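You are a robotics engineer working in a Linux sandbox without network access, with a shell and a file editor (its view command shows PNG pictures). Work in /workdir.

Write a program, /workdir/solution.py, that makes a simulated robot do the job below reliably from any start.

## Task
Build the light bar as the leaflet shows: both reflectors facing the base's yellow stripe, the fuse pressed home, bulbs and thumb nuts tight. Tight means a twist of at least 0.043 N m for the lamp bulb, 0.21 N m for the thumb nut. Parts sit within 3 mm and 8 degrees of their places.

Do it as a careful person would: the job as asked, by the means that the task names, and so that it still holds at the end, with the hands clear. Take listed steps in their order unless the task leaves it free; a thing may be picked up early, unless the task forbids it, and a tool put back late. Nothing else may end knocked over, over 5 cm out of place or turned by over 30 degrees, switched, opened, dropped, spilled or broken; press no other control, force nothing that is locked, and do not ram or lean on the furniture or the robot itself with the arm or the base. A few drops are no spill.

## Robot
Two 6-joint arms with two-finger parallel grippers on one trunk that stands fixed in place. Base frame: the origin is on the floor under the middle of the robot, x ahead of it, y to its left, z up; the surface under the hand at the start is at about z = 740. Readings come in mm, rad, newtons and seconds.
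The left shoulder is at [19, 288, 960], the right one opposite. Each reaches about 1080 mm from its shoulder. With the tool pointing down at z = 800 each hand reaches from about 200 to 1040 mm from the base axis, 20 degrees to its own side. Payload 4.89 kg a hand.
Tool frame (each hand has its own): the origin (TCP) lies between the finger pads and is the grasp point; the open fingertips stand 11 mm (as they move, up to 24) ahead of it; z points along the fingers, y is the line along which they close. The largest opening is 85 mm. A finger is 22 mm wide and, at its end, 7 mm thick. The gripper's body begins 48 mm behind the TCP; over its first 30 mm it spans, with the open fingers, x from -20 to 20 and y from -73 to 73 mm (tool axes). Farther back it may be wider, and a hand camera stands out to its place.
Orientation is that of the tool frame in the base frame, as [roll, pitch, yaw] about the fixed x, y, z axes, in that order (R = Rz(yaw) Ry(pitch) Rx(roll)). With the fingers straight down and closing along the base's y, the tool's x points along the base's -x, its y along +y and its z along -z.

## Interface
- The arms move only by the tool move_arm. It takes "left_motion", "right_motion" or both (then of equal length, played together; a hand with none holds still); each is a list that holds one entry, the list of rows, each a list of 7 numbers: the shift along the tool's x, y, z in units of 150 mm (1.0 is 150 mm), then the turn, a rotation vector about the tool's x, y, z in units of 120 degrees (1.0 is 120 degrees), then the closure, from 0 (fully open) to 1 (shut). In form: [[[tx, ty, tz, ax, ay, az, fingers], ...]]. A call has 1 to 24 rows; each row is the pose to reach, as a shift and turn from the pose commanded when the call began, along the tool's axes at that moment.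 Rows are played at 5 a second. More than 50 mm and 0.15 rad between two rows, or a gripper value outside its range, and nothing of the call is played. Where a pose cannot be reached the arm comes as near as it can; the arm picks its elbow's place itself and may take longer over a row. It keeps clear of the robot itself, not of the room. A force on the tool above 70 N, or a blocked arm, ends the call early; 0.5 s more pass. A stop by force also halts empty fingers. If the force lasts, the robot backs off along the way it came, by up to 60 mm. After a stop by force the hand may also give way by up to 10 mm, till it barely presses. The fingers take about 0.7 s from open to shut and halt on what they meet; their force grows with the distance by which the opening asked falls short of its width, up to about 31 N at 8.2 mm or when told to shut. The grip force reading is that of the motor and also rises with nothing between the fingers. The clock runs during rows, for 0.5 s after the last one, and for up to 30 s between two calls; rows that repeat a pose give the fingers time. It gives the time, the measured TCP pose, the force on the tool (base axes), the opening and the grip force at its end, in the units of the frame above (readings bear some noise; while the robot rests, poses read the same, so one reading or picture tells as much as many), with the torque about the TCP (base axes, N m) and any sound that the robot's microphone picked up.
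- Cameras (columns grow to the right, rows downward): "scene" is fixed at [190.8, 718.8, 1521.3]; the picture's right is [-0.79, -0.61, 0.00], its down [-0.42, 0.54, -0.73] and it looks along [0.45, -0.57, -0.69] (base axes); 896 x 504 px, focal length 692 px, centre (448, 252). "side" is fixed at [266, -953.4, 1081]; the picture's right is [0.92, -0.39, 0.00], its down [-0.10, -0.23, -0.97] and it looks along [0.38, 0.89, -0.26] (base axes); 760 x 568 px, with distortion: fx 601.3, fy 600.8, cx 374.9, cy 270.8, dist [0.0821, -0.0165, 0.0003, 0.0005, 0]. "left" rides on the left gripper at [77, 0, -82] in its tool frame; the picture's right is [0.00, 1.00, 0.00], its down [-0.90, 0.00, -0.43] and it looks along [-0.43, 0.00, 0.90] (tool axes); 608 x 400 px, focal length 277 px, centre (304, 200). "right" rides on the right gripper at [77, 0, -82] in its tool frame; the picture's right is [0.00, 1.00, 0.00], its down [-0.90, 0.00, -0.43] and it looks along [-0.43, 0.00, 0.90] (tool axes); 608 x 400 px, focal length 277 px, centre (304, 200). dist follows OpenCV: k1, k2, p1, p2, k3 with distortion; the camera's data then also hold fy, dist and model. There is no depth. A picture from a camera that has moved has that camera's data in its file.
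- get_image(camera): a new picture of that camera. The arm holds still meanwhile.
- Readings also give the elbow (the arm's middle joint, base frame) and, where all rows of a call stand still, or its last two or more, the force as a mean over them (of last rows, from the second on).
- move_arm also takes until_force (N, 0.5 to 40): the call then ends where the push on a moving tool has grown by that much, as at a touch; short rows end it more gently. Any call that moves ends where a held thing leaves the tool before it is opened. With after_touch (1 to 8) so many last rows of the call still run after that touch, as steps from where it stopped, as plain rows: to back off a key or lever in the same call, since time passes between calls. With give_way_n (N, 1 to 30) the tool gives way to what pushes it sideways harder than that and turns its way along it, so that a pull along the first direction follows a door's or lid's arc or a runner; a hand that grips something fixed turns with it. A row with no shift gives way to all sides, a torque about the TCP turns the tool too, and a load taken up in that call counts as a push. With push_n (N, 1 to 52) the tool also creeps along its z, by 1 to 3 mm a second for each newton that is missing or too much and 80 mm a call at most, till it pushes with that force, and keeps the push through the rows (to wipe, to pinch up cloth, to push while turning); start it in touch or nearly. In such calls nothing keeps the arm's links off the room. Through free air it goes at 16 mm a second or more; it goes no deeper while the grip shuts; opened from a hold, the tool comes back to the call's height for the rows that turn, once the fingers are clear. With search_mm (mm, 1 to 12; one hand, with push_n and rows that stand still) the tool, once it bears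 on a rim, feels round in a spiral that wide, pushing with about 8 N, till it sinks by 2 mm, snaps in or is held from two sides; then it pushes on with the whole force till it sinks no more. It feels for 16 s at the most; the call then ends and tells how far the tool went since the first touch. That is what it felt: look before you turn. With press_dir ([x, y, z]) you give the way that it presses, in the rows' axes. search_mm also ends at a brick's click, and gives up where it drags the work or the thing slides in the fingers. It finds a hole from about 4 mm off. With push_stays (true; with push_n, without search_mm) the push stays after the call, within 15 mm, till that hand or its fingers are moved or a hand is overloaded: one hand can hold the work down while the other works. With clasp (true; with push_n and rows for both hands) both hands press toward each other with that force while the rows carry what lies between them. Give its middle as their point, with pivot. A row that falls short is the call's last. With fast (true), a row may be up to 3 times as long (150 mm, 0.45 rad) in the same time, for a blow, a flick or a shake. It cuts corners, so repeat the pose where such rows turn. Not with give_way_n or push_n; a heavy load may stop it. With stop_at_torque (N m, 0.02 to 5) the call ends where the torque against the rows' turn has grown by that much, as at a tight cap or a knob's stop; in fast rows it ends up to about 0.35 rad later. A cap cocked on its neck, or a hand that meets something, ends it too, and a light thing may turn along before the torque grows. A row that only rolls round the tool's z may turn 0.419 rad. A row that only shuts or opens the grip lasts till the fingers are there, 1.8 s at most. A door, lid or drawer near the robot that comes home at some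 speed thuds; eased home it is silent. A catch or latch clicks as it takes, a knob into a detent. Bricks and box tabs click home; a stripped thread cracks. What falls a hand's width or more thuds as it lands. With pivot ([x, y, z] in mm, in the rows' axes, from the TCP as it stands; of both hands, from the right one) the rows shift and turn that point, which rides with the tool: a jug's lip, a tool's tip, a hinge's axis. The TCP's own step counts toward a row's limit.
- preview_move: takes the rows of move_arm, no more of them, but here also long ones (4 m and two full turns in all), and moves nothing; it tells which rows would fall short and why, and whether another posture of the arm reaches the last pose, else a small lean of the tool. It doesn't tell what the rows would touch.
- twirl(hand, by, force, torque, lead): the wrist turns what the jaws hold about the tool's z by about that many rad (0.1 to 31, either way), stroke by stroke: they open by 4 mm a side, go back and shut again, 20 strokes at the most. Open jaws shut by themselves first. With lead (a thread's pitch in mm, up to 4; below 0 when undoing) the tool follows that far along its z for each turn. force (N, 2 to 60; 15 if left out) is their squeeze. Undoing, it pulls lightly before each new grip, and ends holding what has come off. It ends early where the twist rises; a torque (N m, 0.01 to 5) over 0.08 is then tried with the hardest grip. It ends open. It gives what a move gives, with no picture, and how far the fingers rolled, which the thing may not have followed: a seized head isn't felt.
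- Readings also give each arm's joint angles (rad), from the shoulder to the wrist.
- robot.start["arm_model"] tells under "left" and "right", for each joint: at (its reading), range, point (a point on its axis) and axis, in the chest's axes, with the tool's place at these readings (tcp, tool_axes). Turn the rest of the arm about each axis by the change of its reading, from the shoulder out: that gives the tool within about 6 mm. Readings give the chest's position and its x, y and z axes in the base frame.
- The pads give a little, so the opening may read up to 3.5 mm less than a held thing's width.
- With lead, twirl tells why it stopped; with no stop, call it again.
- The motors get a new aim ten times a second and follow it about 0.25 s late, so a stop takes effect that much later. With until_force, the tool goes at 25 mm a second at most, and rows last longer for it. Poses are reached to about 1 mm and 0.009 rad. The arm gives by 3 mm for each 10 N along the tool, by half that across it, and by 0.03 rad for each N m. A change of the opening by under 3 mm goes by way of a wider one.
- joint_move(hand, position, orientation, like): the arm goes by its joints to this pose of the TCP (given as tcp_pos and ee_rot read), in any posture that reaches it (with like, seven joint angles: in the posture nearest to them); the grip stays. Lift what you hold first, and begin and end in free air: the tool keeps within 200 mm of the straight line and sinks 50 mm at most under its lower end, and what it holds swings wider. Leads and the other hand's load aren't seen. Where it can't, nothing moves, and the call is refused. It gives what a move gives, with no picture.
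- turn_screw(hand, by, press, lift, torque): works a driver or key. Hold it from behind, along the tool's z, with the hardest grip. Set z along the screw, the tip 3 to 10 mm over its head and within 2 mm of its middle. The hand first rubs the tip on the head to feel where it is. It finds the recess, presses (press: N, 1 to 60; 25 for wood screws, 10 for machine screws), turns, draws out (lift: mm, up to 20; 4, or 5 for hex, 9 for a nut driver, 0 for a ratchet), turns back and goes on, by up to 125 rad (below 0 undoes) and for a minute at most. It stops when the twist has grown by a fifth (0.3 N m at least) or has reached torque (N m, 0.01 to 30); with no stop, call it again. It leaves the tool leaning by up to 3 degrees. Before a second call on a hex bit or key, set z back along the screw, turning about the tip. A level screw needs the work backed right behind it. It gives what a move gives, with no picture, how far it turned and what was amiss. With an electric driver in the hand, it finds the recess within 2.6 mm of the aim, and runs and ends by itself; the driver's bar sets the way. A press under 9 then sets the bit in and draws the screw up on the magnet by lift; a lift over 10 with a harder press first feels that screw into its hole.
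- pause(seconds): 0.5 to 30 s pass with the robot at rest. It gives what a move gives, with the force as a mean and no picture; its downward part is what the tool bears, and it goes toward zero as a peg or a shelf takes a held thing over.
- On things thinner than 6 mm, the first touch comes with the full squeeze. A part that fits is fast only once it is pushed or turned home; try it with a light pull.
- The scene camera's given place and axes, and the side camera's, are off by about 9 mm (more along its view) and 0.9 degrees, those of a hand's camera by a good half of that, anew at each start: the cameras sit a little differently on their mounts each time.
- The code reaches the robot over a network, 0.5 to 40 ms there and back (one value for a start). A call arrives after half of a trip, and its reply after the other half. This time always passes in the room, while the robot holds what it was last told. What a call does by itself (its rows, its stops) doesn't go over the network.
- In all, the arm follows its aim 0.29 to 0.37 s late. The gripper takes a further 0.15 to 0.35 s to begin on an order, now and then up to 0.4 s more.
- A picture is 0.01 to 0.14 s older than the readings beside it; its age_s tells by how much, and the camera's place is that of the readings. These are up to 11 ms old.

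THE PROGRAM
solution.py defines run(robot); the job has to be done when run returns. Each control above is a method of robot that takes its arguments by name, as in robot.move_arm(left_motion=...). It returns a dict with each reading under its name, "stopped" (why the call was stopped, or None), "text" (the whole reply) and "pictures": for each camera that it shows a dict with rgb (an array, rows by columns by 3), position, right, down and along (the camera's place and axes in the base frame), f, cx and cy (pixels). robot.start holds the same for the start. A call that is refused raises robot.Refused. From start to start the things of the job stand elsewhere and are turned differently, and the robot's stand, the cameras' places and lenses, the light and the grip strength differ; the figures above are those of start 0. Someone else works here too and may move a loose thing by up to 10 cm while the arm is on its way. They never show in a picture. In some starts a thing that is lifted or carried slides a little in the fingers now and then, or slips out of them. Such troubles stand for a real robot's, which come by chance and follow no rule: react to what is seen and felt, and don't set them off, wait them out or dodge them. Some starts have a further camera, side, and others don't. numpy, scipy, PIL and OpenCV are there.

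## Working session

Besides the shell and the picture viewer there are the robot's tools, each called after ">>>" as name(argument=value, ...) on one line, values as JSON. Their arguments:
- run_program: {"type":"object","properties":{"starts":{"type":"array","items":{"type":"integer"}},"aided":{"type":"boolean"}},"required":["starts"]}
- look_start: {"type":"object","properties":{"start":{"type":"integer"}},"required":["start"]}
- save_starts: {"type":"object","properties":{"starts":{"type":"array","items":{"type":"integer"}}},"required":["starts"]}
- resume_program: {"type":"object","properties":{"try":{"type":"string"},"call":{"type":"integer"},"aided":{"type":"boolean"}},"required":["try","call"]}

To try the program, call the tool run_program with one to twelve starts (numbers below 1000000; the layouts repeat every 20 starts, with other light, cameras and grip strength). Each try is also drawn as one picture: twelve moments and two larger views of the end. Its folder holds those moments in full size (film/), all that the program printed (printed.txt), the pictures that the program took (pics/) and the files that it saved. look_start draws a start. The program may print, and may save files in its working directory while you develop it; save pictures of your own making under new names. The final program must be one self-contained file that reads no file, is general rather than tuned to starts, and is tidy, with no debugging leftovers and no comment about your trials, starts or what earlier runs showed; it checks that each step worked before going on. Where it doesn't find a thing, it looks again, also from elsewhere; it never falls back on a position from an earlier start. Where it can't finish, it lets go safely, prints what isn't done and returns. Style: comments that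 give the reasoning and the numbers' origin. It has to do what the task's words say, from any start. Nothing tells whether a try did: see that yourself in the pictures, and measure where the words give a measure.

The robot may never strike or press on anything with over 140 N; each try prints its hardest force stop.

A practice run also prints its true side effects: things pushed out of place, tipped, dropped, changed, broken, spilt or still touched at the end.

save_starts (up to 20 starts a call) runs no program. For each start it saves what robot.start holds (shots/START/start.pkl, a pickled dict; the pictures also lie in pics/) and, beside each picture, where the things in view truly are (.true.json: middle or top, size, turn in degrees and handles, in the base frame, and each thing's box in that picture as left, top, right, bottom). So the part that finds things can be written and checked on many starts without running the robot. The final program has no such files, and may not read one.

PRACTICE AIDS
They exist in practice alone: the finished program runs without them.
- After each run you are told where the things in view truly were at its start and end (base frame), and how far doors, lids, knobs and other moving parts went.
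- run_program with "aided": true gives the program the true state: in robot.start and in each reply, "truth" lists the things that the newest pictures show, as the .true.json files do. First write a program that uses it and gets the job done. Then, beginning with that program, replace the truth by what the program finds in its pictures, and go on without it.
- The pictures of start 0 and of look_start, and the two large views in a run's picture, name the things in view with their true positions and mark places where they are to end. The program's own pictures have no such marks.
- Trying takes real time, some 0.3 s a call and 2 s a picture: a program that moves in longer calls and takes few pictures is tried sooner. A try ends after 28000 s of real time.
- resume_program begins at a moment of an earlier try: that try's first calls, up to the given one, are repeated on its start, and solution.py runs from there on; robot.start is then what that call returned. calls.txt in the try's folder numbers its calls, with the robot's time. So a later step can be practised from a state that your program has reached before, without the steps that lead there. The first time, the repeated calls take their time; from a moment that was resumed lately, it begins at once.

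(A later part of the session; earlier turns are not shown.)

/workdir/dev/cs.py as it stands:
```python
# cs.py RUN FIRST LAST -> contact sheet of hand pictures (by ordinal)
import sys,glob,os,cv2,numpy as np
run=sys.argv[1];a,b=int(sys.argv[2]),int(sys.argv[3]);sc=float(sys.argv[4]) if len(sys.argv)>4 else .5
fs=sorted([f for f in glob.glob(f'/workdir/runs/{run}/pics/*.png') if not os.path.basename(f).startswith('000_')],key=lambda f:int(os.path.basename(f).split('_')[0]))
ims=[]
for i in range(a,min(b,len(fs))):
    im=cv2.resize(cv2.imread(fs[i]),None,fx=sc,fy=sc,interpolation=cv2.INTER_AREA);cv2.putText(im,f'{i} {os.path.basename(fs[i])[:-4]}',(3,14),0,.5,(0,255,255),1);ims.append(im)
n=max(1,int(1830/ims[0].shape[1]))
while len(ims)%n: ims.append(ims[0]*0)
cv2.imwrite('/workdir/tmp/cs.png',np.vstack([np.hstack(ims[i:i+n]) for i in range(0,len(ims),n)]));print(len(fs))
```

>>> run_program(starts=[200,210,211,212,213,214,215,216,217,218,219])

```text
start 200: the program ran to its end; ended at 1530 s after 647 calls; force stops 0; side effects: none; picture: runs/017_start200/film.png
truly, at the start (base frame, mm): light bar base middle [719.0, -56.0, 802.0], turned -91.0 degrees; thrust bush middle [573.0, -63.0, 745.0], turned -31.0 degrees; gear wheel middle [591.0, 219.0, 749.0], turned -32.0 degrees; worm motor middle [504.0, 258.0, 749.0], turned -35.0 degrees; lamp reflector middle [729.0, 477.0, 770.0], turned -170.0 degrees; lens dome middle [784.0, 327.0, 794.0], turned -107.0 degrees; thrust bush middle [534.0, -193.0, 745.0], turned -47.0 degrees; gear wheel middle [486.0, -427.0, 749.0], turned -94.0 degrees; worm motor middle [483.0, -267.0, 749.0], turned 59.0 degrees; lamp reflector middle [602.0, -477.0, 770.0], turned -89.0 degrees; lens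 dome middle [783.0, -357.0, 794.0], turned -42.0 degrees; diamond mirror middle [714.0, 202.0, 775.0], turned -42.0 degrees; centre cover middle [581.0, -321.0, 790.0], turned -4.0 degrees; lamp bulb middle [637.0, 337.0, 764.0], turned 69.0 degrees; thumb nut middle [578.0, -134.0, 748.0], turned 84.0 degrees; lamp bulb middle [599.0, 286.0, 764.0], turned -101.0 degrees
truly, at the end (base frame, mm): light bar base middle [719.0, -56.0, 802.0], turned -91.0 degrees; thrust bush middle [722.0, 49.0, 759.0], turned -50.0 degrees; gear wheel middle [722.0, 49.0, 773.0], turned 89.0 degrees; worm motor middle [744.0, 15.0, 769.0], turned -92.0 degrees; lamp reflector middle [724.0, 49.0, 804.0], turned -90.0 degrees; lens dome middle [722.0, 40.0, 808.0], turned 89.0 degrees; thrust bush middle [717.0, -161.0, 759.0], turned -31.0 degrees; gear wheel middle [717.0, -161.0, 773.0], turned 89.0 degrees; worm motor middle [742.0, -128.0, 769.0], turned -91.0 degrees; lamp reflector middle [719.0, -161.0, 804.0], turned -92.0 degrees; lens dome middle [717.0, -153.0, 808.0], turned -91.0 degrees; diamond mirror middle [719.0, -56.0, 789.0], turned -136.0 degrees; centre cover middle [720.0, -56.0, 812.0], turned 89.0 degrees; lamp bulb middle [721.0, 49.0, 801.0], turned 37.0 degrees; thumb nut middle [759.0, -57.0, 859.0], turned 58.0 degrees; lamp bulb middle [716.0, -161.0, 801.0], turned -125.0 degrees
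Trying again: the red dome has been moved.
The light bar is built.
real 1435 cpu 77 MB 258

start 210: the program ran to its end; ended at 1514 s after 590 calls; force stops 0; side effects: none; picture: runs/017_start210/film.png
truly, at the start (base frame, mm): light bar base middle [815.0, -133.0, 802.0], turned -94.0 degrees; thrust bush middle [691.0, -193.0, 745.0], turned -137.0 degrees; gear wheel middle [587.0, 190.0, 749.0], turned -112.0 degrees; worm motor middle [714.0, 102.0, 749.0], turned 83.0 degrees; lamp reflector middle [642.0, 323.0, 770.0], turned 170.0 degrees; lens dome middle [799.0, 306.0, 794.0], turned 135.0 degrees; thrust bush middle [684.0, -73.0, 745.0], turned -13.0 degrees; gear wheel middle [593.0, -353.0, 749.0], turned 165.0 degrees; worm motor middle [589.0, -460.0, 749.0], turned -38.0 degrees; lamp reflector middle [617.0, -541.0, 770.0], turned 88.0 degrees; lens dome middle [962.0, -433.0, 794.0], turned 4.0 degrees; diamond mirror middle [877.0, 114.0, 775.0], turned -110.0 degrees; centre cover middle [743.0, -463.0, 790.0], turned 7.0 degrees; lamp bulb middle [563.0, -69.0, 764.0], turned -170.0 degrees; thumb nut middle [603.0, -177.0, 748.0], turned 142.0 degrees; lamp bulb middle [555.0, -142.0, 764.0], turned 122.0 degrees
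truly, at the end (base frame, mm): light bar base middle [815.0, -133.0, 802.0], turned -94.0 degrees; thrust bush middle [808.0, -237.0, 759.0], turned 160.0 degrees; gear wheel middle [822.0, -28.0, 773.0], turned 86.0 degrees; worm motor middle [844.0, -63.0, 769.0], turned -94.0 degrees; lamp reflector middle [824.0, -28.0, 804.0], turned -95.0 degrees; lens dome middle [821.0, -37.0, 808.0], turned 86.0 degrees; thrust bush middle [822.0, -28.0, 759.0], turned -30.0 degrees; gear wheel middle [807.0, -237.0, 773.0], turned -94.0 degrees; worm motor middle [834.0, -205.0, 769.0], turned -94.0 degrees; lamp reflector middle [809.0, -237.0, 804.0], turned -94.0 degrees; lens dome middle [807.0, -229.0, 808.0], turned -94.0 degrees; diamond mirror middle [815.0, -132.0, 789.0], turned -139.0 degrees; centre cover middle [815.0, -133.0, 812.0], turned 86.0 degrees; lamp bulb middle [822.0, -28.0, 801.0], turned -159.0 degrees; thumb nut middle [775.0, -130.0, 859.0], turned 106.0 degrees; lamp bulb middle [807.0, -237.0, 801.0], turned 112.0 degrees
The light bar is built.
real 1368 cpu 63 MB 253

start 211: the program ran to its end; ended at 1683 s after 757 calls; force stops 0; side effects: none; picture: runs/017_start211/film.png
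truly, at the start (base frame, mm): light bar base middle [712.0, 52.0, 802.0], turned -91.0 degrees; thrust bush middle [453.0, 221.0, 745.0], turned -5.0 degrees; gear wheel middle [555.0, 246.0, 749.0], turned -103.0 degrees; worm motor middle [562.0, 418.0, 749.0], turned 44.0 degrees; lamp reflector middle [753.0, 303.0, 770.0], turned 50.0 degrees; lens dome middle [760.0, 486.0, 794.0], turned -96.0 degrees; thrust bush middle [493.0, -69.0, 745.0], turned -108.0 degrees; gear wheel middle [495.0, -174.0, 749.0], turned -146.0 degrees; worm motor middle [506.0, -265.0, 749.0], turned -29.0 degrees; lamp reflector middle [498.0, -405.0, 770.0], turned 19.0 degrees; lens dome middle [728.0, -353.0, 794.0], turned -97.0 degrees; diamond mirror middle [567.0, 326.0, 775.0], turned -35.0 degrees; centre cover middle [603.0, -251.0, 790.0], turned -3.0 degrees; lamp bulb middle [653.0, 358.0, 764.0], turned 134.0 degrees; thumb nut middle [474.0, -7.0, 748.0], turned -78.0 degrees; lamp bulb middle [560.0, 98.0, 764.0], turned -30.0 degrees
truly, at the end (base frame, mm): light bar base middle [712.0, 52.0, 802.0], turned -91.0 degrees; thrust bush middle [715.0, 157.0, 759.0], turned -3.0 degrees; gear wheel middle [715.0, 157.0, 773.0], turned 88.0 degrees; worm motor middle [738.0, 123.0, 769.0], turned -91.0 degrees; lamp reflector middle [718.0, 157.0, 804.0], turned -92.0 degrees; lens dome middle [715.0, 148.0, 808.0], turned 89.0 degrees; thrust bush middle [710.0, -53.0, 759.0], turned -82.0 degrees; gear wheel middle [709.0, -53.0, 773.0], turned -91.0 degrees; worm motor middle [734.0, -20.0, 769.0], turned -91.0 degrees; lamp reflector middle [712.0, -53.0, 804.0], turned -91.0 degrees; lens dome middle [710.0, -44.0, 808.0], turned -91.0 degrees; diamond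 mirror middle [712.0, 52.0, 789.0], turned -46.0 degrees; centre cover middle [713.0, 51.0, 812.0], turned 89.0 degrees; lamp bulb middle [715.0, 157.0, 801.0], turned 131.0 degrees; thumb nut middle [672.0, 53.0, 859.0], turned -119.0 degrees; lamp bulb middle [709.0, -53.0, 801.0], turned -39.0 degrees
Trying again: the bush has slipped out of the fingers.
Trying again: the fuse has been moved.
Trying again: the red dome has slipped out of the fingers.
The light bar is built.
real 1415 cpu 84 MB 255

start 212: the program ran to its end; ended at 822 s after 320 calls; force stops 1, the hardest at 86 N; side effects: none; picture: runs/017_start212/film.png
truly, at the start (base frame, mm): light bar base middle [749.0, -15.0, 802.0], turned -94.0 degrees; thrust bush middle [508.0, 147.0, 745.0], turned 30.0 degrees; gear wheel middle [542.0, 231.0, 749.0], turned 168.0 degrees; worm motor middle [600.0, 339.0, 749.0], turned -40.0 degrees; lamp reflector middle [526.0, 408.0, 770.0], turned -90.0 degrees; lens dome middle [744.0, 292.0, 794.0], turned -90.0 degrees; thrust bush middle [592.0, -372.0, 745.0], turned -175.0 degrees; gear wheel middle [565.0, -148.0, 749.0], turned -1.0 degrees; worm motor middle [508.0, -362.0, 749.0], turned 7.0 degrees; lamp reflector middle [624.0, -536.0, 770.0], turned 13.0 degrees; lens dome middle [845.0, -318.0, 794.0], turned 112.0 degrees; diamond mirror middle [800.0, 451.0, 775.0], turned -12.0 degrees; centre cover middle [684.0, -290.0, 790.0], turned -159.0 degrees; lamp bulb middle [630.0, 215.0, 764.0], turned 104.0 degrees; thumb nut middle [583.0, -59.0, 748.0], turned -9.0 degrees; lamp bulb middle [507.0, -5.0, 764.0], turned 178.0 degrees
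truly, at the end (base frame, mm): light bar base middle [749.0, -15.0, 802.0], turned -94.0 degrees; thrust bush middle [508.0, 147.0, 745.0], turned 30.0 degrees; gear wheel middle [542.0, 231.0, 749.0], turned 168.0 degrees; worm motor middle [600.0, 339.0, 749.0], turned -40.0 degrees; lamp reflector middle [526.0, 408.0, 770.0], turned -90.0 degrees; lens dome middle [744.0, 292.0, 794.0], turned -90.0 degrees; thrust bush middle [592.0, -372.0, 745.0], turned -175.0 degrees; gear wheel middle [565.0, -148.0, 749.0], turned -1.0 degrees; worm motor middle [508.0, -362.0, 749.0], turned 7.0 degrees; lamp reflector middle [624.0, -536.0, 770.0], turned 13.0 degrees; lens dome middle [845.0, -318.0, 794.0], turned 112.0 degrees; diamond mirror middle [800.0, 451.0, 775.0], turned -12.0 degrees; centre cover middle [620.0, -365.0, 790.0], turned -157.0 degrees; lamp bulb middle [630.0, 215.0, 764.0], turned 104.0 degrees; thumb nut middle [583.0, -59.0, 748.0], turned -9.0 degrees; lamp bulb middle [507.0, -5.0, 764.0], turned 178.0 degrees
Trying again: the right arm did not get to its pose (stopped in row 1 (right hand): the force on the tool passed its limit at 86 N (the readings are from after the stop); the commanded pose is now the measured one).
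Trying again: the bush lies where neither hand can take it.
Trying again: the bush lies where neither hand can take it.
Trying again: the bush lies where neither hand can take it.
Trying again: the bush lies where neither hand can take it.
Trying again: the bush lies where neither hand can take it.
Trying again: the bush lies where neither hand can take it.
Trying again: the bush lies where neither hand can take it.
Trying again: the bush lies where neither hand can take it.
Trying again: the bush lies where neither hand can take it.
Trying again: the bush lies where neither hand can take it.
Trying again: the bush lies where neither hand can take it.
Stopping: no way was found to fit the bush.
Not fitted: bush, bush, gear, gear, motor, motor, bulb, bulb, reflector, reflector, fuse, mirror, red dome, amber dome, cover, thumb nut, thumb nut.
real 802 cpu 287 MB 708

start 213: the program ran to its end; ended at 5814 s after 3248 calls; force stops 0; side effects: none; picture: runs/017_start213/film.png
truly, at the start (base frame, mm): light bar base middle [784.0, -80.0, 802.0], turned -89.0 degrees; thrust bush middle [604.0, -112.0, 745.0], turned 51.0 degrees; gear wheel middle [653.0, 180.0, 749.0], turned -49.0 degrees; worm motor middle [735.0, 169.0, 749.0], turned -23.0 degrees; lamp reflector middle [677.0, 395.0, 770.0], turned 132.0 degrees; lens dome middle [891.0, 287.0, 794.0], turned -91.0 degrees; thrust bush middle [571.0, -185.0, 745.0], turned 5.0 degrees; gear wheel middle [765.0, -514.0, 749.0], turned 85.0 degrees; worm motor middle [668.0, -245.0, 749.0], turned -168.0 degrees; lamp reflector middle [616.0, -589.0, 770.0], turned -130.0 degrees; lens dome middle [891.0, -400.0, 794.0], turned 100.0 degrees; diamond mirror middle [558.0, 131.0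, 775.0], turned -135.0 degrees; centre cover middle [665.0, -411.0, 790.0], turned -14.0 degrees; lamp bulb middle [577.0, 198.0, 764.0], turned -159.0 degrees; thumb nut middle [674.0, 14.0, 748.0], turned 87.0 degrees; lamp bulb middle [565.0, 331.0, 764.0], turned 116.0 degrees
truly, at the end (base frame, mm): light bar base middle [784.0, -80.0, 802.0], turned -89.0 degrees; thrust bush middle [782.0, 25.0, 759.0], turned 41.0 degrees; gear wheel middle [782.0, 25.0, 773.0], turned -89.0 degrees; worm motor middle [806.0, -8.0, 769.0], turned -89.0 degrees; lamp reflector middle [785.0, 25.0, 804.0], turned -88.0 degrees; lens dome middle [782.0, 17.0, 808.0], turned 91.0 degrees; thrust bush middle [786.0, -184.0, 759.0], turned -8.0 degrees; gear wheel middle [786.0, -185.0, 773.0], turned -89.0 degrees; worm motor middle [810.0, -151.0, 769.0], turned -89.0 degrees; lamp reflector middle [788.0, -185.0, 804.0], turned -89.0 degrees; lens dome middle [786.0, -176.0, 808.0], turned -89.0 degrees; diamond mirror middle [784.0, -80.0, 789.0], turned -134.0 degrees; centre cover middle [784.0, -80.0, 813.0], turned 91.0 degrees; lamp bulb middle [786.0, -185.0, 801.0], turned 161.0 degrees; thumb nut middle [744.0, -81.0, 859.0], turned 75.0 degrees; lamp bulb middle [782.0, 25.0, 801.0], turned 85.0 degrees
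Stopping: the thumb nut is nowhere to be seen.
Not fitted: thumb nut.
real 3413 cpu 281 MB 256

start 214: the program ran to its end; ended at 1421 s after 560 calls; force stops 0; side effects: none; picture: runs/017_start214/film.png
truly, at the start (base frame, mm): light bar base middle [785.0, 70.0, 802.0], turned -90.0 degrees; thrust bush middle [739.0, -155.0, 745.0], turned -149.0 degrees; gear wheel middle [701.0, 407.0, 749.0], turned -130.0 degrees; worm motor middle [832.0, 307.0, 749.0], turned 52.0 degrees; lamp reflector middle [604.0, 385.0, 770.0], turned -148.0 degrees; lens dome middle [865.0, 458.0, 794.0], turned -66.0 degrees; thrust bush middle [546.0, -174.0, 745.0], turned -10.0 degrees; gear wheel middle [663.0, -330.0, 749.0], turned 137.0 degrees; worm motor middle [793.0, -258.0, 749.0], turned 179.0 degrees; lamp reflector middle [767.0, -366.0, 770.0], turned 156.0 degrees; lens dome middle [953.0, -267.0, 794.0], turned -23.0 degrees; diamond mirror middle [889.0, 114.0, 775.0], turned -110.0 degrees; centre cover middle [645.0, -193.0, 790.0], turned -16.0 degrees; lamp bulb middle [605.0, 555.0, 764.0], turned 6.0 degrees; thumb nut middle [638.0, 318.0, 748.0], turned -101.0 degrees; lamp bulb middle [589.0, 273.0, 764.0], turned -42.0 degrees
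truly, at the end (base frame, mm): light bar base middle [785.0, 70.0, 802.0], turned -90.0 degrees; thrust bush middle [786.0, 175.0, 759.0], turned -100.0 degrees; gear wheel middle [785.0, 176.0, 773.0], turned 89.0 degrees; worm motor middle [809.0, 141.0, 769.0], turned -90.0 degrees; lamp reflector middle [788.0, 175.0, 804.0], turned -91.0 degrees; lens dome middle [786.0, 166.0, 808.0], turned 90.0 degrees; thrust bush middle [785.0, -35.0, 759.0], turned 2.0 degrees; gear wheel middle [785.0, -35.0, 773.0], turned -90.0 degrees; worm motor middle [809.0, -2.0, 769.0], turned -90.0 degrees; lamp reflector middle [787.0, -35.0, 804.0], turned -90.0 degrees; lens dome middle [785.0, -26.0, 808.0], turned -90.0 degrees; diamond mirror middle [785.0, 70.0, 789.0], turned -135.0 degrees; centre cover middle [786.0, 70.0, 812.0], turned -90.0 degrees; lamp bulb middle [785.0, 175.0, 801.0], turned -19.0 degrees; thumb nut middle [745.0, 70.0, 859.0], turned -175.0 degrees; lamp bulb middle [785.0, -35.0, 801.0], turned -74.0 degrees
Trying again: the cover has been moved.
The light bar is built.
real 1244 cpu 79 MB 254

start 215: the program ran to its end; ended at 1575 s after 694 calls; force stops 0; side effects: none; picture: runs/017_start215/film.png
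truly, at the start (base frame, mm): light bar base middle [736.0, 2.0, 802.0], turned 90.0 degrees; thrust bush middle [857.0, -143.0, 745.0], turned 40.0 degrees; gear wheel middle [561.0, 228.0, 749.0], turned 104.0 degrees; worm motor middle [783.0, 367.0, 749.0], turned -23.0 degrees; lamp reflector middle [678.0, 252.0, 770.0], turned -167.0 degrees; lens dome middle [996.0, 362.0, 794.0], turned -179.0 degrees; thrust bush middle [616.0, -179.0, 745.0], turned 117.0 degrees; gear wheel middle [656.0, -280.0, 749.0], turned 93.0 degrees; worm motor middle [832.0, -481.0, 749.0], turned 132.0 degrees; lamp reflector middle [741.0, -389.0, 770.0], turned -150.0 degrees; lens dome middle [945.0, -310.0, 794.0], turned 144.0 degrees; diamond mirror middle [861.0, 212.0, 775.0], turned 149.0 degrees; centre cover middle [652.0, -498.0, 790.0], turned -77.0 degrees; lamp bulb middle [580.0, 168.0, 764.0], turned 171.0 degrees; thumb nut middle [600.0, -91.0, 748.0], turned -90.0 degrees; lamp bulb middle [595.0, -261.0, 764.0], turned 164.0 degrees
truly, at the end (base frame, mm): light bar base middle [736.0, 2.0, 802.0], turned 90.0 degrees; thrust bush middle [738.0, 107.0, 759.0], turned 54.0 degrees; gear wheel middle [737.0, 106.0, 773.0], turned 90.0 degrees; worm motor middle [713.0, 73.0, 769.0], turned 89.0 degrees; lamp reflector middle [734.0, 106.0, 804.0], turned 89.0 degrees; lens dome middle [736.0, -95.0, 808.0], turned -90.0 degrees; thrust bush middle [736.0, -103.0, 759.0], turned 143.0 degrees; gear wheel middle [737.0, -103.0, 773.0], turned 89.0 degrees; worm motor middle [712.0, -69.0, 769.0], turned 90.0 degrees; lamp reflector middle [734.0, -103.0, 804.0], turned 89.0 degrees; lens dome middle [737.0, 98.0, 808.0], turned 90.0 degrees; diamond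 mirror middle [736.0, 2.0, 789.0], turned 135.0 degrees; centre cover middle [737.0, 2.0, 812.0], turned 90.0 degrees; lamp bulb middle [737.0, 107.0, 801.0], turned -174.0 degrees; thumb nut middle [696.0, 2.0, 859.0], turned -130.0 degrees; lamp bulb middle [736.0, -103.0, 801.0], turned -163.0 degrees
Trying again: the bush is not where it was.
The light bar is built.
real 1367 cpu 68 MB 255

start 216: the program ran to its end; ended at 1602 s after 651 calls; force stops 0; side effects: none; picture: runs/017_start216/film.png
truly, at the start (base frame, mm): light bar base middle [645.0, -148.0, 802.0], turned -88.0 degrees; thrust bush middle [577.0, 127.0, 745.0], turned 145.0 degrees; gear wheel middle [424.0, 152.0, 749.0], turned -82.0 degrees; worm motor middle [445.0, 320.0, 749.0], turned -107.0 degrees; lamp reflector middle [499.0, 174.0, 770.0], turned -58.0 degrees; lens dome middle [725.0, 221.0, 794.0], turned -11.0 degrees; thrust bush middle [640.0, -606.0, 745.0], turned -91.0 degrees; gear wheel middle [440.0, -301.0, 749.0], turned -22.0 degrees; worm motor middle [461.0, -463.0, 749.0], turned 3.0 degrees; lamp reflector middle [523.0, -667.0, 770.0], turned 79.0 degrees; lens dome middle [711.0, -446.0, 794.0], turned -117.0 degrees; diamond mirror middle [688.0, 105.0, 775.0], turned -3.0 degrees; centre cover middle [564.0, -448.0, 790.0], turned -9.0 degrees; lamp bulb middle [478.0, 248.0, 764.0], turned -73.0 degrees; thumb nut middle [396.0, -32.0, 748.0], turned -152.0 degrees; lamp bulb middle [531.0, -88.0, 764.0], turned 112.0 degrees
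truly, at the end (base frame, mm): light bar base middle [645.0, -148.0, 802.0], turned -88.0 degrees; thrust bush middle [642.0, -44.0, 759.0], turned 136.0 degrees; gear wheel middle [642.0, -43.0, 773.0], turned -88.0 degrees; worm motor middle [666.0, -76.0, 769.0], turned -88.0 degrees; lamp reflector middle [644.0, -44.0, 804.0], turned -88.0 degrees; lens dome middle [642.0, -52.0, 808.0], turned 92.0 degrees; gear wheel middle [649.0, -254.0, 773.0], turned 92.0 degrees; worm motor middle [672.0, -219.0, 769.0], turned -88.0 degrees; lamp reflector middle [651.0, -253.0, 804.0], turned -88.0 degrees; lens dome middle [649.0, -245.0, 808.0], turned -88.0 degrees; diamond mirror middle [644.0, -148.0, 789.0], turned -42.0 degrees; centre cover middle [646.0, -149.0, 812.0], turned 92.0 degrees; lamp bulb middle [641.0, -43.0, 801.0], turned -83.0 degrees; thumb nut middle [605.0, -150.0, 859.0], turned 131.0 degrees; lamp bulb middle [649.0, -253.0, 801.0], turned 99.0 degrees; thumb nut middle [685.0, -147.0, 859.0], turned 173.0 degrees
Trying again: the motor is not where it was.
Trying again: the amber dome has slipped out of the fingers.
The light bar is built.
real 1422 cpu 87 MB 254

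start 217: the program ran to its end; ended at 1425 s after 591 calls; force stops 0; side effects: none; picture: runs/017_start217/film.png
truly, at the start (base frame, mm): light bar base middle [652.0, 25.0, 802.0], turned -87.0 degrees; thrust bush middle [534.0, 83.0, 745.0], turned 166.0 degrees; gear wheel middle [555.0, 277.0, 749.0], turned -42.0 degrees; worm motor middle [685.0, 483.0, 749.0], turned 37.0 degrees; lamp reflector middle [441.0, 520.0, 770.0], turned -150.0 degrees; lens dome middle [851.0, 335.0, 794.0], turned 136.0 degrees; thrust bush middle [474.0, -249.0, 745.0], turned 78.0 degrees; gear wheel middle [474.0, -52.0, 749.0], turned 129.0 degrees; worm motor middle [451.0, -391.0, 749.0], turned -15.0 degrees; lamp reflector middle [637.0, -337.0, 770.0], turned -139.0 degrees; lens dome middle [808.0, -381.0, 794.0], turned -103.0 degrees; diamond mirror middle [401.0, 117.0, 775.0], turned 23.0 degrees; centre cover middle [547.0, -270.0, 790.0], turned 4.0 degrees; lamp bulb middle [547.0, 369.0, 764.0], turned -52.0 degrees; thumb nut middle [407.0, 20.0, 748.0], turned -75.0 degrees; lamp bulb middle [508.0, -147.0, 764.0], turned -106.0 degrees
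truly, at the end (base frame, mm): light bar base middle [652.0, 25.0, 802.0], turned -87.0 degrees; thrust bush middle [647.0, 130.0, 759.0], turned 166.0 degrees; gear wheel middle [647.0, 130.0, 773.0], turned -87.0 degrees; worm motor middle [672.0, 97.0, 769.0], turned -88.0 degrees; lamp reflector middle [649.0, 130.0, 804.0], turned -87.0 degrees; lens dome middle [648.0, 121.0, 808.0], turned 92.0 degrees; thrust bush middle [657.0, -79.0, 759.0], turned 104.0 degrees; gear wheel middle [657.0, -80.0, 773.0], turned -87.0 degrees; worm motor middle [679.0, -46.0, 769.0], turned -87.0 degrees; lamp reflector middle [659.0, -79.0, 804.0], turned -88.0 degrees; lens dome middle [656.0, -71.0, 808.0], turned -87.0 degrees; diamond mirror middle [652.0, 25.0, 789.0], turned 48.0 degrees; centre cover middle [652.0, 25.0, 812.0], turned 92.0 degrees; lamp bulb middle [647.0, 130.0, 801.0], turned -85.0 degrees; thumb nut middle [692.0, 27.0, 859.0], turned -116.0 degrees; lamp bulb middle [657.0, -80.0, 801.0], turned -43.0 degrees
Trying again: the thumb nut is not between the fingers.
The light bar is built.
real 1336 cpu 63 MB 253

start 218: the program ran to its end; ended at 1658 s after 711 calls; force stops 0; side effects: none; picture: runs/017_start218/film.png
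truly, at the start (base frame, mm): light bar base middle [785.0, -80.0, 802.0], turned -90.0 degrees; thrust bush middle [677.0, -137.0, 745.0], turned 158.0 degrees; gear wheel middle [582.0, 135.0, 749.0], turned -72.0 degrees; worm motor middle [577.0, 219.0, 749.0], turned -134.0 degrees; lamp reflector middle [699.0, 249.0, 770.0], turned 97.0 degrees; lens dome middle [878.0, 251.0, 794.0], turned -15.0 degrees; thrust bush middle [644.0, -236.0, 745.0], turned -75.0 degrees; gear wheel middle [584.0, -397.0, 749.0], turned 14.0 degrees; worm motor middle [816.0, -457.0, 749.0], turned 111.0 degrees; lamp reflector middle [648.0, -600.0, 770.0], turned 36.0 degrees; lens dome middle [1009.0, -438.0, 794.0], turned -7.0 degrees; diamond mirror middle [933.0, -100.0, 775.0], turned -176.0 degrees; centre cover middle [697.0, -369.0, 790.0], turned -29.0 degrees; lamp bulb middle [670.0, 182.0, 764.0], turned 133.0 degrees; thumb nut middle [675.0, 36.0, 748.0], turned 93.0 degrees; lamp bulb middle [718.0, 141.0, 764.0], turned -11.0 degrees
truly, at the end (base frame, mm): light bar base middle [785.0, -80.0, 802.0], turned -90.0 degrees; thrust bush middle [785.0, 25.0, 759.0], turned -148.0 degrees; gear wheel middle [785.0, 25.0, 773.0], turned -90.0 degrees; worm motor middle [810.0, -9.0, 769.0], turned -90.0 degrees; lamp reflector middle [787.0, 25.0, 804.0], turned -90.0 degrees; lens dome middle [785.0, 16.0, 808.0], turned 90.0 degrees; thrust bush middle [785.0, -185.0, 759.0], turned -76.0 degrees; gear wheel middle [785.0, -185.0, 773.0], turned 90.0 degrees; worm motor middle [809.0, -151.0, 769.0], turned -90.0 degrees; lamp reflector middle [787.0, -186.0, 804.0], turned -90.0 degrees; lens dome middle [786.0, -177.0, 808.0], turned -90.0 degrees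; diamond mirror middle [785.0, -80.0, 789.0], turned -135.0 degrees; centre cover middle [785.0, -80.0, 812.0], turned 90.0 degrees; lamp bulb middle [785.0, 25.0, 801.0], turned 105.0 degrees; thumb nut middle [745.0, -80.0, 859.0], turned 55.0 degrees; lamp bulb middle [785.0, -185.0, 801.0], turned -31.0 degrees
Trying again: the bush is not between the fingers.
The light bar is built.
real 1424 cpu 92 MB 259

start 219: the program ran to its end; ended at 1549 s after 679 calls; force stops 0; side effects: none; picture: runs/017_start219/film.png
truly, at the start (base frame, mm): light bar base middle [808.0, -91.0, 802.0], turned -89.0 degrees; thrust bush middle [655.0, -112.0, 745.0], turned -96.0 degrees; gear wheel middle [609.0, 231.0, 749.0], turned 160.0 degrees; worm motor middle [736.0, 285.0, 749.0], turned 70.0 degrees; lamp reflector middle [705.0, 417.0, 770.0], turned -104.0 degrees; lens dome middle [959.0, 240.0, 794.0], turned -11.0 degrees; thrust bush middle [602.0, -267.0, 745.0], turned 61.0 degrees; gear wheel middle [623.0, -447.0, 749.0], turned -10.0 degrees; worm motor middle [820.0, -564.0, 749.0], turned 99.0 degrees; lamp reflector middle [622.0, -194.0, 770.0], turned -27.0 degrees; lens dome middle [956.0, -469.0, 794.0], turned 5.0 degrees; diamond mirror middle [783.0, 158.0, 775.0], turned 176.0 degrees; centre cover middle [726.0, -420.0, 790.0], turned -9.0 degrees; lamp bulb middle [673.0, 110.0, 764.0], turned 168.0 degrees; thumb nut middle [558.0, -16.0, 748.0], turned 9.0 degrees; lamp bulb middle [568.0, 106.0, 764.0], turned 78.0 degrees
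truly, at the end (base frame, mm): light bar base middle [808.0, -91.0, 802.0], turned -89.0 degrees; thrust bush middle [806.0, 14.0, 759.0], turned -108.0 degrees; gear wheel middle [806.0, 14.0, 773.0], turned 90.0 degrees; worm motor middle [831.0, -19.0, 769.0], turned -89.0 degrees; lamp reflector middle [809.0, 14.0, 804.0], turned -89.0 degrees; lens dome middle [806.0, 5.0, 808.0], turned 91.0 degrees; thrust bush middle [810.0, -196.0, 759.0], turned 67.0 degrees; gear wheel middle [810.0, -196.0, 773.0], turned 91.0 degrees; worm motor middle [833.0, -162.0, 769.0], turned -89.0 degrees; lamp reflector middle [811.0, -196.0, 804.0], turned -89.0 degrees; lens dome middle [809.0, -188.0, 808.0], turned -89.0 degrees; diamond mirror middle [808.0, -91.0, 789.0], turned 136.0 degrees; centre cover middle [809.0, -90.0, 812.0], turned 91.0 degrees; lamp bulb middle [806.0, 14.0, 801.0], turned 157.0 degrees; thumb nut middle [848.0, -91.0, 859.0], turned -70.0 degrees; lamp bulb middle [809.0, -196.0, 801.0], turned 58.0 degrees
Trying again: the gear is not where it was.
The light bar is built.
real 1379 cpu 71 MB 254
```

```bash
cd /workdir/runs/017_start212; grep -n "=====" log.txt | head -3; awk '/=====/{c++} c>=1&&c<=2' log.txt | grep -v "pause\|get_image\|## view" | cut -c1-260 | head -60
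```

```text
138:## ===== bush 0
217:## ===== bush 1
241:## ===== bush 2
## ===== bush 0
93 move_arm right 22  t=184.8 [625.9, -314.0, 893.3] [-3.117, 0.028, -2.705] F [-0.7, -0.9, -0.7] M [0.0, -0.01, 0.02] w 85.2 0.0   
94 move_arm right 11  t=187.6 [596.4, -367.4, 833.4] [3.084, 0.018, 2.904] F [-1.3, 10.1, 43.4] M [1.73, -0.26, 0.07] w 86.0 0.1   
95 move_arm right 1  t=188.6 [597.7, -368.0, 833.1] [3.068, 0.016, 2.904] F [-1.3, -0.5, 6.0] M [0.22, -0.03, 0.01] w 85.4 0.0 stopped in row 1 (right hand): the force on the tool passed its limit at 86 N (the readings are from after the stop); the commanded p
## PRINT Trying again: the right arm did not get to its pose (stopped in row 1 (right hand): the force on the tool passed its limit at 86 N (the readings are from after the stop); the commanded pose is now the measured one).
96 move_arm right 22  t=193.7 [759.2, -328.5, 932.6] [3.051, -0.061, 1.466] F [0.1, -0.1, 0.2] M [-0.05, -0.02, 0.01] w 85.1 0.0  stops so far: 1, the hardest at 86 N {'stops so far': '1, the hardest at 86 N'}
97 move_arm right 9  t=196.2 [861.5, -309.6, 937.2] [3.138, -0.18, 0.522] F [-0.3, 0.4, 0.1] M [0.0, -0.04, 0.0] w 85.1 0.1  stops so far: 1, the hardest at 86 N {'stops so far': '1, the hardest at 86 N'}
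100 move_arm right 15  t=201.0 [839.9, -300.6, 935.7] [3.142, -0.178, 1.832] F [-0.4, -0.9, -0.6] M [0.0, 0.0, -0.02] w 85.1 0.0  stops so far: 1, the hardest at 86 N {'stops so far': '1, the hardest at 86 N'}
103 move_arm right 15  t=205.7 [826.9, -318.5, 936.6] [-3.14, -0.176, 3.14] F [0.3, 0.5, -0.7] M [0.01, 0.03, 0.04] w 85.1 0.0  stops so far: 1, the hardest at 86 N {'stops so far': '1, the hardest at 86 N'}
106 move_arm right 15  t=210.5 [840.0, -335.3, 936.2] [-3.138, -0.173, -1.832] F [-0.3, 0.2, -0.2] M [-0.02, 0.0, 0.02] w 85.1 0.0  stops so far: 1, the hardest at 86 N {'stops so far': '1, the hardest at 86 N'}
109 move_arm right 15  t=215.3 [860.4, -328.2, 935.7] [3.136, -0.173, -0.522] F [-0.1, -0.3, 0.0] M [0.0, 0.0, -0.01] w 85.1 0.0  stops so far: 1, the hardest at 86 N {'stops so far': '1, the hardest at 86 N'}
## finds amber dome [([844.0, -317.0, 740.0], 0, 0.75), ([844.0, -317.0, 740.0], 0, 0.75), ([844.0, -317.0, 740.0], 0, 0.68), ([828.0, -336.0, 743.0], 9, 0.14), ([869.0, -320.0, 743.0], 8, 0.14)]
## finds cover [([618.0, -364.0, 740.0], 0, 0.66), ([635.0, -359.0, 740.0], 0, 0.09), ([640.0, -396.0, 740.0], 0, 0.06), ([646.0, -394.0, 740.0], 0, 0.06), ([648.0, -383.0, 740.0], 0, 0.05)]
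## finds reflector [([624.0, -538.0, 740.0], 0, 0.54), ([751.0, -200.0, 740.0], 0, 0.06), ([886.0, -130.0, 767.0], 90, 0.05), ([826.0, -112.0, 740.0], 0, 0.05), ([953.0, -146.0, 767.0], 90, 0.05)]
## finds motor [([631.0, -337.0, 846.0], 130, 0.17), ([638.0, -506.0, 797.0], 86, 0.13), ([886.0, -123.0, 752.0], 90, 0.08), ([859.0, -92.0, 752.0], 90, 0.08), ([852.0, -100.0, 752.0], 90, 0.06)]
## finds gear [([564.0, -147.0, 740.0], 0, 0.65), ([900.0, -145.0, 740.0], 0, 0.05), ([900.0, -145.0, 740.0], 0, 0.05), ([903.0, -143.0, 740.0], 0, 0.05), ([1012.0, -160.0, 740.0], 0, 0.04)]
## finds bush [([591.0, -371.0, 740.0], 0, 0.73), ([740.0, -120.0, 754.0], 0, 0.06), ([922.0, -149.0, 740.0], 0, 0.04), ([1021.0, -168.0, 740.0], 0, 0.03), ([846.0, -107.0, 740.0], 0, 0.03)]
## finds thumb nut [([633.0, -548.0, 762.0], 107, 0.19), ([661.0, -399.0, 767.0], 90, 0.18), ([653.0, -547.0, 757.0], 80, 0.16), ([661.0, -401.0, 767.0], 90, 0.15), ([658.0, -406.0, 760.0], 43, 0.13)]
112 move_arm right 22  t=251.4 [700.2, -339.7, 938.3] [-3.107, 0.148, -2.981] F [-0.6, 0.3, -0.2] M [0.0, 0.01, 0.01] w 85.1 0.0  stops so far: 1, the hardest at 86 N {'stops so far': '1, the hardest at 86 N'}
113 move_arm right 22  t=256.4 [523.5, -352.9, 934.4] [-3.14, -0.18, 0.526] F [0.5, 0.3, 0.1] M [-0.04, -0.03, -0.01] w 85.1 0.0  stops so far: 1, the hardest at 86 N {'stops so far': '1, the hardest at 86 N'}
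114 move_arm right 2  t=257.5 [523.9, -353.3, 935.4] [3.141, -0.175, 0.518] F [0.0, -0.9, 0.6] M [-0.01, 0.03, 0.01] w 85.1 0.0  stops so far: 1, the hardest at 86 N {'stops so far': '1, the hardest at 86 N'}
117 move_arm right 15  t=262.3 [503.4, -344.5, 935.6] [3.141, -0.174, 1.832] F [-0.3, -0.4, 0.3] M [0.0, 0.0, 0.03] w 85.1 0.1  stops so far: 1, the hardest at 86 N {'stops so far': '1, the hardest at 86 N'}
120 move_arm right 15  t=267.1 [489.6, -361.6, 935.4] [-3.141, -0.169, -3.138] F [-0.2, 0.4, -0.1] M [0.0, 0.02, 0.0] w 85.1 0.0  stops so far: 1, the hardest at 86 N {'stops so far': '1, the hardest at 86 N'}
123 move_arm right 15  t=271.8 [503.4, -378.1, 936.0] [3.138, -0.178, -1.829] F [0.4, 0.9, 0.3] M [-0.01, 0.01, -0.01] w 85.1 0.0  stops so far: 1, the hardest at 86 N {'stops so far': '1, the hardest at 86 N'}
126 move_arm right 15  t=276.6 [523.1, -370.7, 934.5] [3.138, -0.175, -0.53] F [-0.2, 0.2, -0.1] M [-0.01, 0.0, 0.03] w 85.1 0.1  stops so far: 1, the hardest at 86 N {'stops so far': '1, the hardest at 86 N'}
## finds motor [([507.0, -361.0, 740.0], 0, 0.74), ([507.0, -361.0, 740.0], 0, 0.74), ([498.0, -362.0, 747.0], 82, 0.6), ([488.0, -336.0, 752.0], 90, 0.23), ([513.0, -330.0, 752.0], 90, 0.22)]
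## finds thumb nut [([554.0, -489.0, 740.0], 0, 0.64), ([554.0, -489.0, 740.0], 0, 0.63), ([554.0, -490.0, 761.0], 178, 0.57), ([554.0, -497.0, 743.0], 46, 0.41), ([554.0, -479.0, 753.0], 103, 0.38)]
129 move_arm right 11  t=286.6 [599.1, -375.4, 868.8] [-3.14, 0.206, -0.522] F [0.3, -0.8, 0.5] M [0.0, -0.02, -0.02] w 85.1 0.1  stops so far: 1, the hardest at 86 N {'stops so far': '1, the hardest at 86 N'}
132 move_arm right 15  t=291.4 [591.1, -380.8, 864.3] [3.14, 0.211, -1.833] F [0.7, -0.4, -1.0] M [0.03, 0.01, 0.0] w 85.1 0.1  stops so far: 1, the hardest at 86 N {'stops so far': '1, the hardest at 86 N'}
135 move_arm right 15  t=296.1 [582.9, -371.9, 856.4] [-3.14, 0.211, -3.138] F [-0.2, -0.4, -0.3] M [-0.02, -0.01, 0.01] w 85.1 0.0  stops so far: 1, the hardest at 86 N {'stops so far': '1, the hardest at 86 N'}
138 move_arm right 15  t=300.9 [589.1, -363.2, 867.8] [-3.141, 0.211, 1.834] F [0.2, 0.8, -0.9] M [-0.01, 0.0, -0.01] w 85.1 0.1  stops so far: 1, the hardest at 86 N {'stops so far': '1, the hardest at 86 N'}
141 move_arm right 15  t=305.6 [599.5, -366.6, 856.6] [3.138, 0.206, 0.52] F [-0.1, -0.4, 0.7] M [0.04, -0.01, -0.01] w 85.1 0.1  stops so far: 1, the hardest at 86 N {'stops so far': '1, the hardest at 86 N'}
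## study bush [([591.0, -372.0, 740.0], 0, 0.67), ([591.0, -372.0, 740.0], 0, 0.67), ([744.0, -115.0, 754.0], 0, 0.02), ([582.0, -368.0, 757.0], 96, 0.1), ([522.0, -352.0, 770.0], 41, 0.1), ([577.0, -380.0, 757.0], 93, 0.11), ([568.0, -374.0, 756.0], 78, 0.09)
## checkpoint 143
## ===== bush 1
## PRINT Trying again: the bush lies where neither hand can take it.
144 move_arm right 14  t=331.7 [608.5, -363.8, 935.3] [-3.141, -0.173, 0.522] F [-0.2, -0.2, 0.5] M [-0.01, -0.02, 0.0] w 85.1 0.1  stops so far: 1, the hardest at 86 N {'stops so far': '1, the hardest at 86 N'}
147 move_arm right 15  t=336.4 [588.0, -354.3, 935.0] [-3.142, -0.18, 1.834] F [-0.8, 0.5, -0.3] M [-0.02, 0.01, 0.01] w 85.1 0.1  stops so far: 1, the hardest at 86 N {'stops so far': '1, the hardest at 86 N'}
150 move_arm right 15  t=341.2 [573.5, -371.2, 936.2] [-3.138, -0.173, -3.142] F [-0.3, 0.5, -0.4] M [-0.01, -0.04, 0.0] w 85.1 0.2  stops so far: 1, the hardest at 86 N {'stops so far': '1, the hardest at 86 N'}
153 move_arm right 15  t=346.0 [586.8, -389.1, 935.8] [-3.14, -0.176, -1.833] F [0.0, -0.4, -0.5] M [-0.06, -0.03, 0.01] w 85.1 0.1  stops so far: 1, the hardest at 86 N {'stops so far': '1, the hardest at 86 N'}
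156 move_arm right 15  t=350.7 [607.4, -381.1, 936.7] [3.14, -0.171, -0.522] F [0.0, 0.6, 0.2] M [0.0, -0.04, -0.04] w 85.1 0.1  stops so far: 1, the hardest at 86 N {'stops so far': '1, the hardest at 86 N'}
## finds bush [([591.0, -371.0, 740.0], 0, 0.74), ([591.0, -371.0, 740.0], 0, 0.74), ([742.0, -118.0, 754.0], 0, 0.02), ([536.0, -170.0, 740.0], 0, 0.02), ([523.0, -381.0, 740.0], 0, 0.02)]
## checkpoint 158
```

```bash
cd /workdir/runs/017_start213; grep "finds thumb\|doubt\|study" log.txt | cut -c1-260 | head -12; cd /workdir/dev; python cs.py 017_start213 0 29 0.5
```

```text
## finds thumb nut [([674.0, 14.0, 740.0], 0, 0.6), ([533.0, -37.0, 740.0], 0, 0.16), ([676.0, -276.0, 740.0], 0, 0.07), ([599.0, 562.0, 740.0], 0, 0.06), ([936.0, 563.0, 740.0], 0, 0.06)]
## finds thumb nut [([526.0, -36.0, 740.0], 1, 0.57), ([526.0, -36.0, 762.0], 179, 0.55), ([1209.0, -216.0, 753.0], 90, 0.06), ([930.0, 564.0, 740.0], 0, 0.06), ([829.0, 564.0, 740.0], 0, 0.05)]
## finds thumb nut [([526.0, -36.0, 740.0], 1, 0.57), ([525.0, -43.0, 743.0], 38, 0.32), ([524.0, -31.0, 746.0], 44, 0.28), ([527.0, -37.0, 755.0], 176, 0.27), ([525.0, -29.0, 753.0], 90, 0.21)]
## finds thumb nut [([526.0, -36.0, 740.0], 2, 0.57), ([524.0, -31.0, 744.0], 32, 0.35), ([535.0, -33.0, 753.0], 101, 0.24), ([526.0, -35.0, 756.0], 169, 0.23), ([527.0, -40.0, 746.0], 45, 0.22)]
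## finds thumb nut [([526.0, -36.0, 761.0], 179, 0.58), ([526.0, -36.0, 740.0], 2, 0.57), ([1207.0, -210.0, 753.0], 90, 0.07), ([739.0, -719.0, 753.0], 90, 0.05), ([927.0, 564.0, 740.0], 0, 0.05)]
## finds thumb nut [([526.0, -36.0, 740.0], 1, 0.58), ([526.0, -36.0, 761.0], 179, 0.56), ([526.0, -42.0, 743.0], 36, 0.33), ([524.0, -31.0, 745.0], 41, 0.32), ([542.0, -35.0, 753.0], 90, 0.14)]
## finds thumb nut [([526.0, -36.0, 740.0], 2, 0.59), ([525.0, -31.0, 744.0], 34, 0.36), ([536.0, -33.0, 753.0], 104, 0.25), ([529.0, -42.0, 753.0], 90, 0.11), ([598.0, 553.0, 753.0], 90, 0.07)]
## finds thumb nut [([526.0, -38.0, 759.0], 175, 0.41), ([527.0, -37.0, 739.0], 8, 0.17), ([538.0, -713.0, 753.0], 90, 0.08), ([928.0, 566.0, 740.0], 0, 0.07), ([852.0, 564.0, 740.0], 0, 0.05)]
## finds thumb nut [([524.0, -31.0, 744.0], 38, 0.37), ([527.0, -39.0, 757.0], 174, 0.3), ([525.0, -29.0, 753.0], 90, 0.21), ([537.0, -41.0, 746.0], 43, 0.15), ([540.0, -36.0, 750.0], 84, 0.14)]
## finds thumb nut [([526.0, -36.0, 740.0], 2, 0.58), ([524.0, -31.0, 744.0], 32, 0.36), ([536.0, -34.0, 753.0], 102, 0.24), ([526.0, -36.0, 754.0], 164, 0.22), ([533.0, -41.0, 753.0], 90, 0.12)]
## finds thumb nut [([526.0, -36.0, 740.0], 1, 0.59), ([526.0, -36.0, 761.0], 179, 0.58), ([829.0, 564.0, 740.0], 0, 0.05), ([538.0, -708.0, 746.0], 43, 0.04), ([925.0, 564.0, 740.0], 0, 0.04)]
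## finds thumb nut [([526.0, -36.0, 762.0], 179, 0.55), ([527.0, -43.0, 746.0], 43, 0.32), ([524.0, -30.0, 745.0], 42, 0.32), ([540.0, -38.0, 753.0], 90, 0.17), ([531.0, -36.0, 737.0], 4, 0.13)]
953
```

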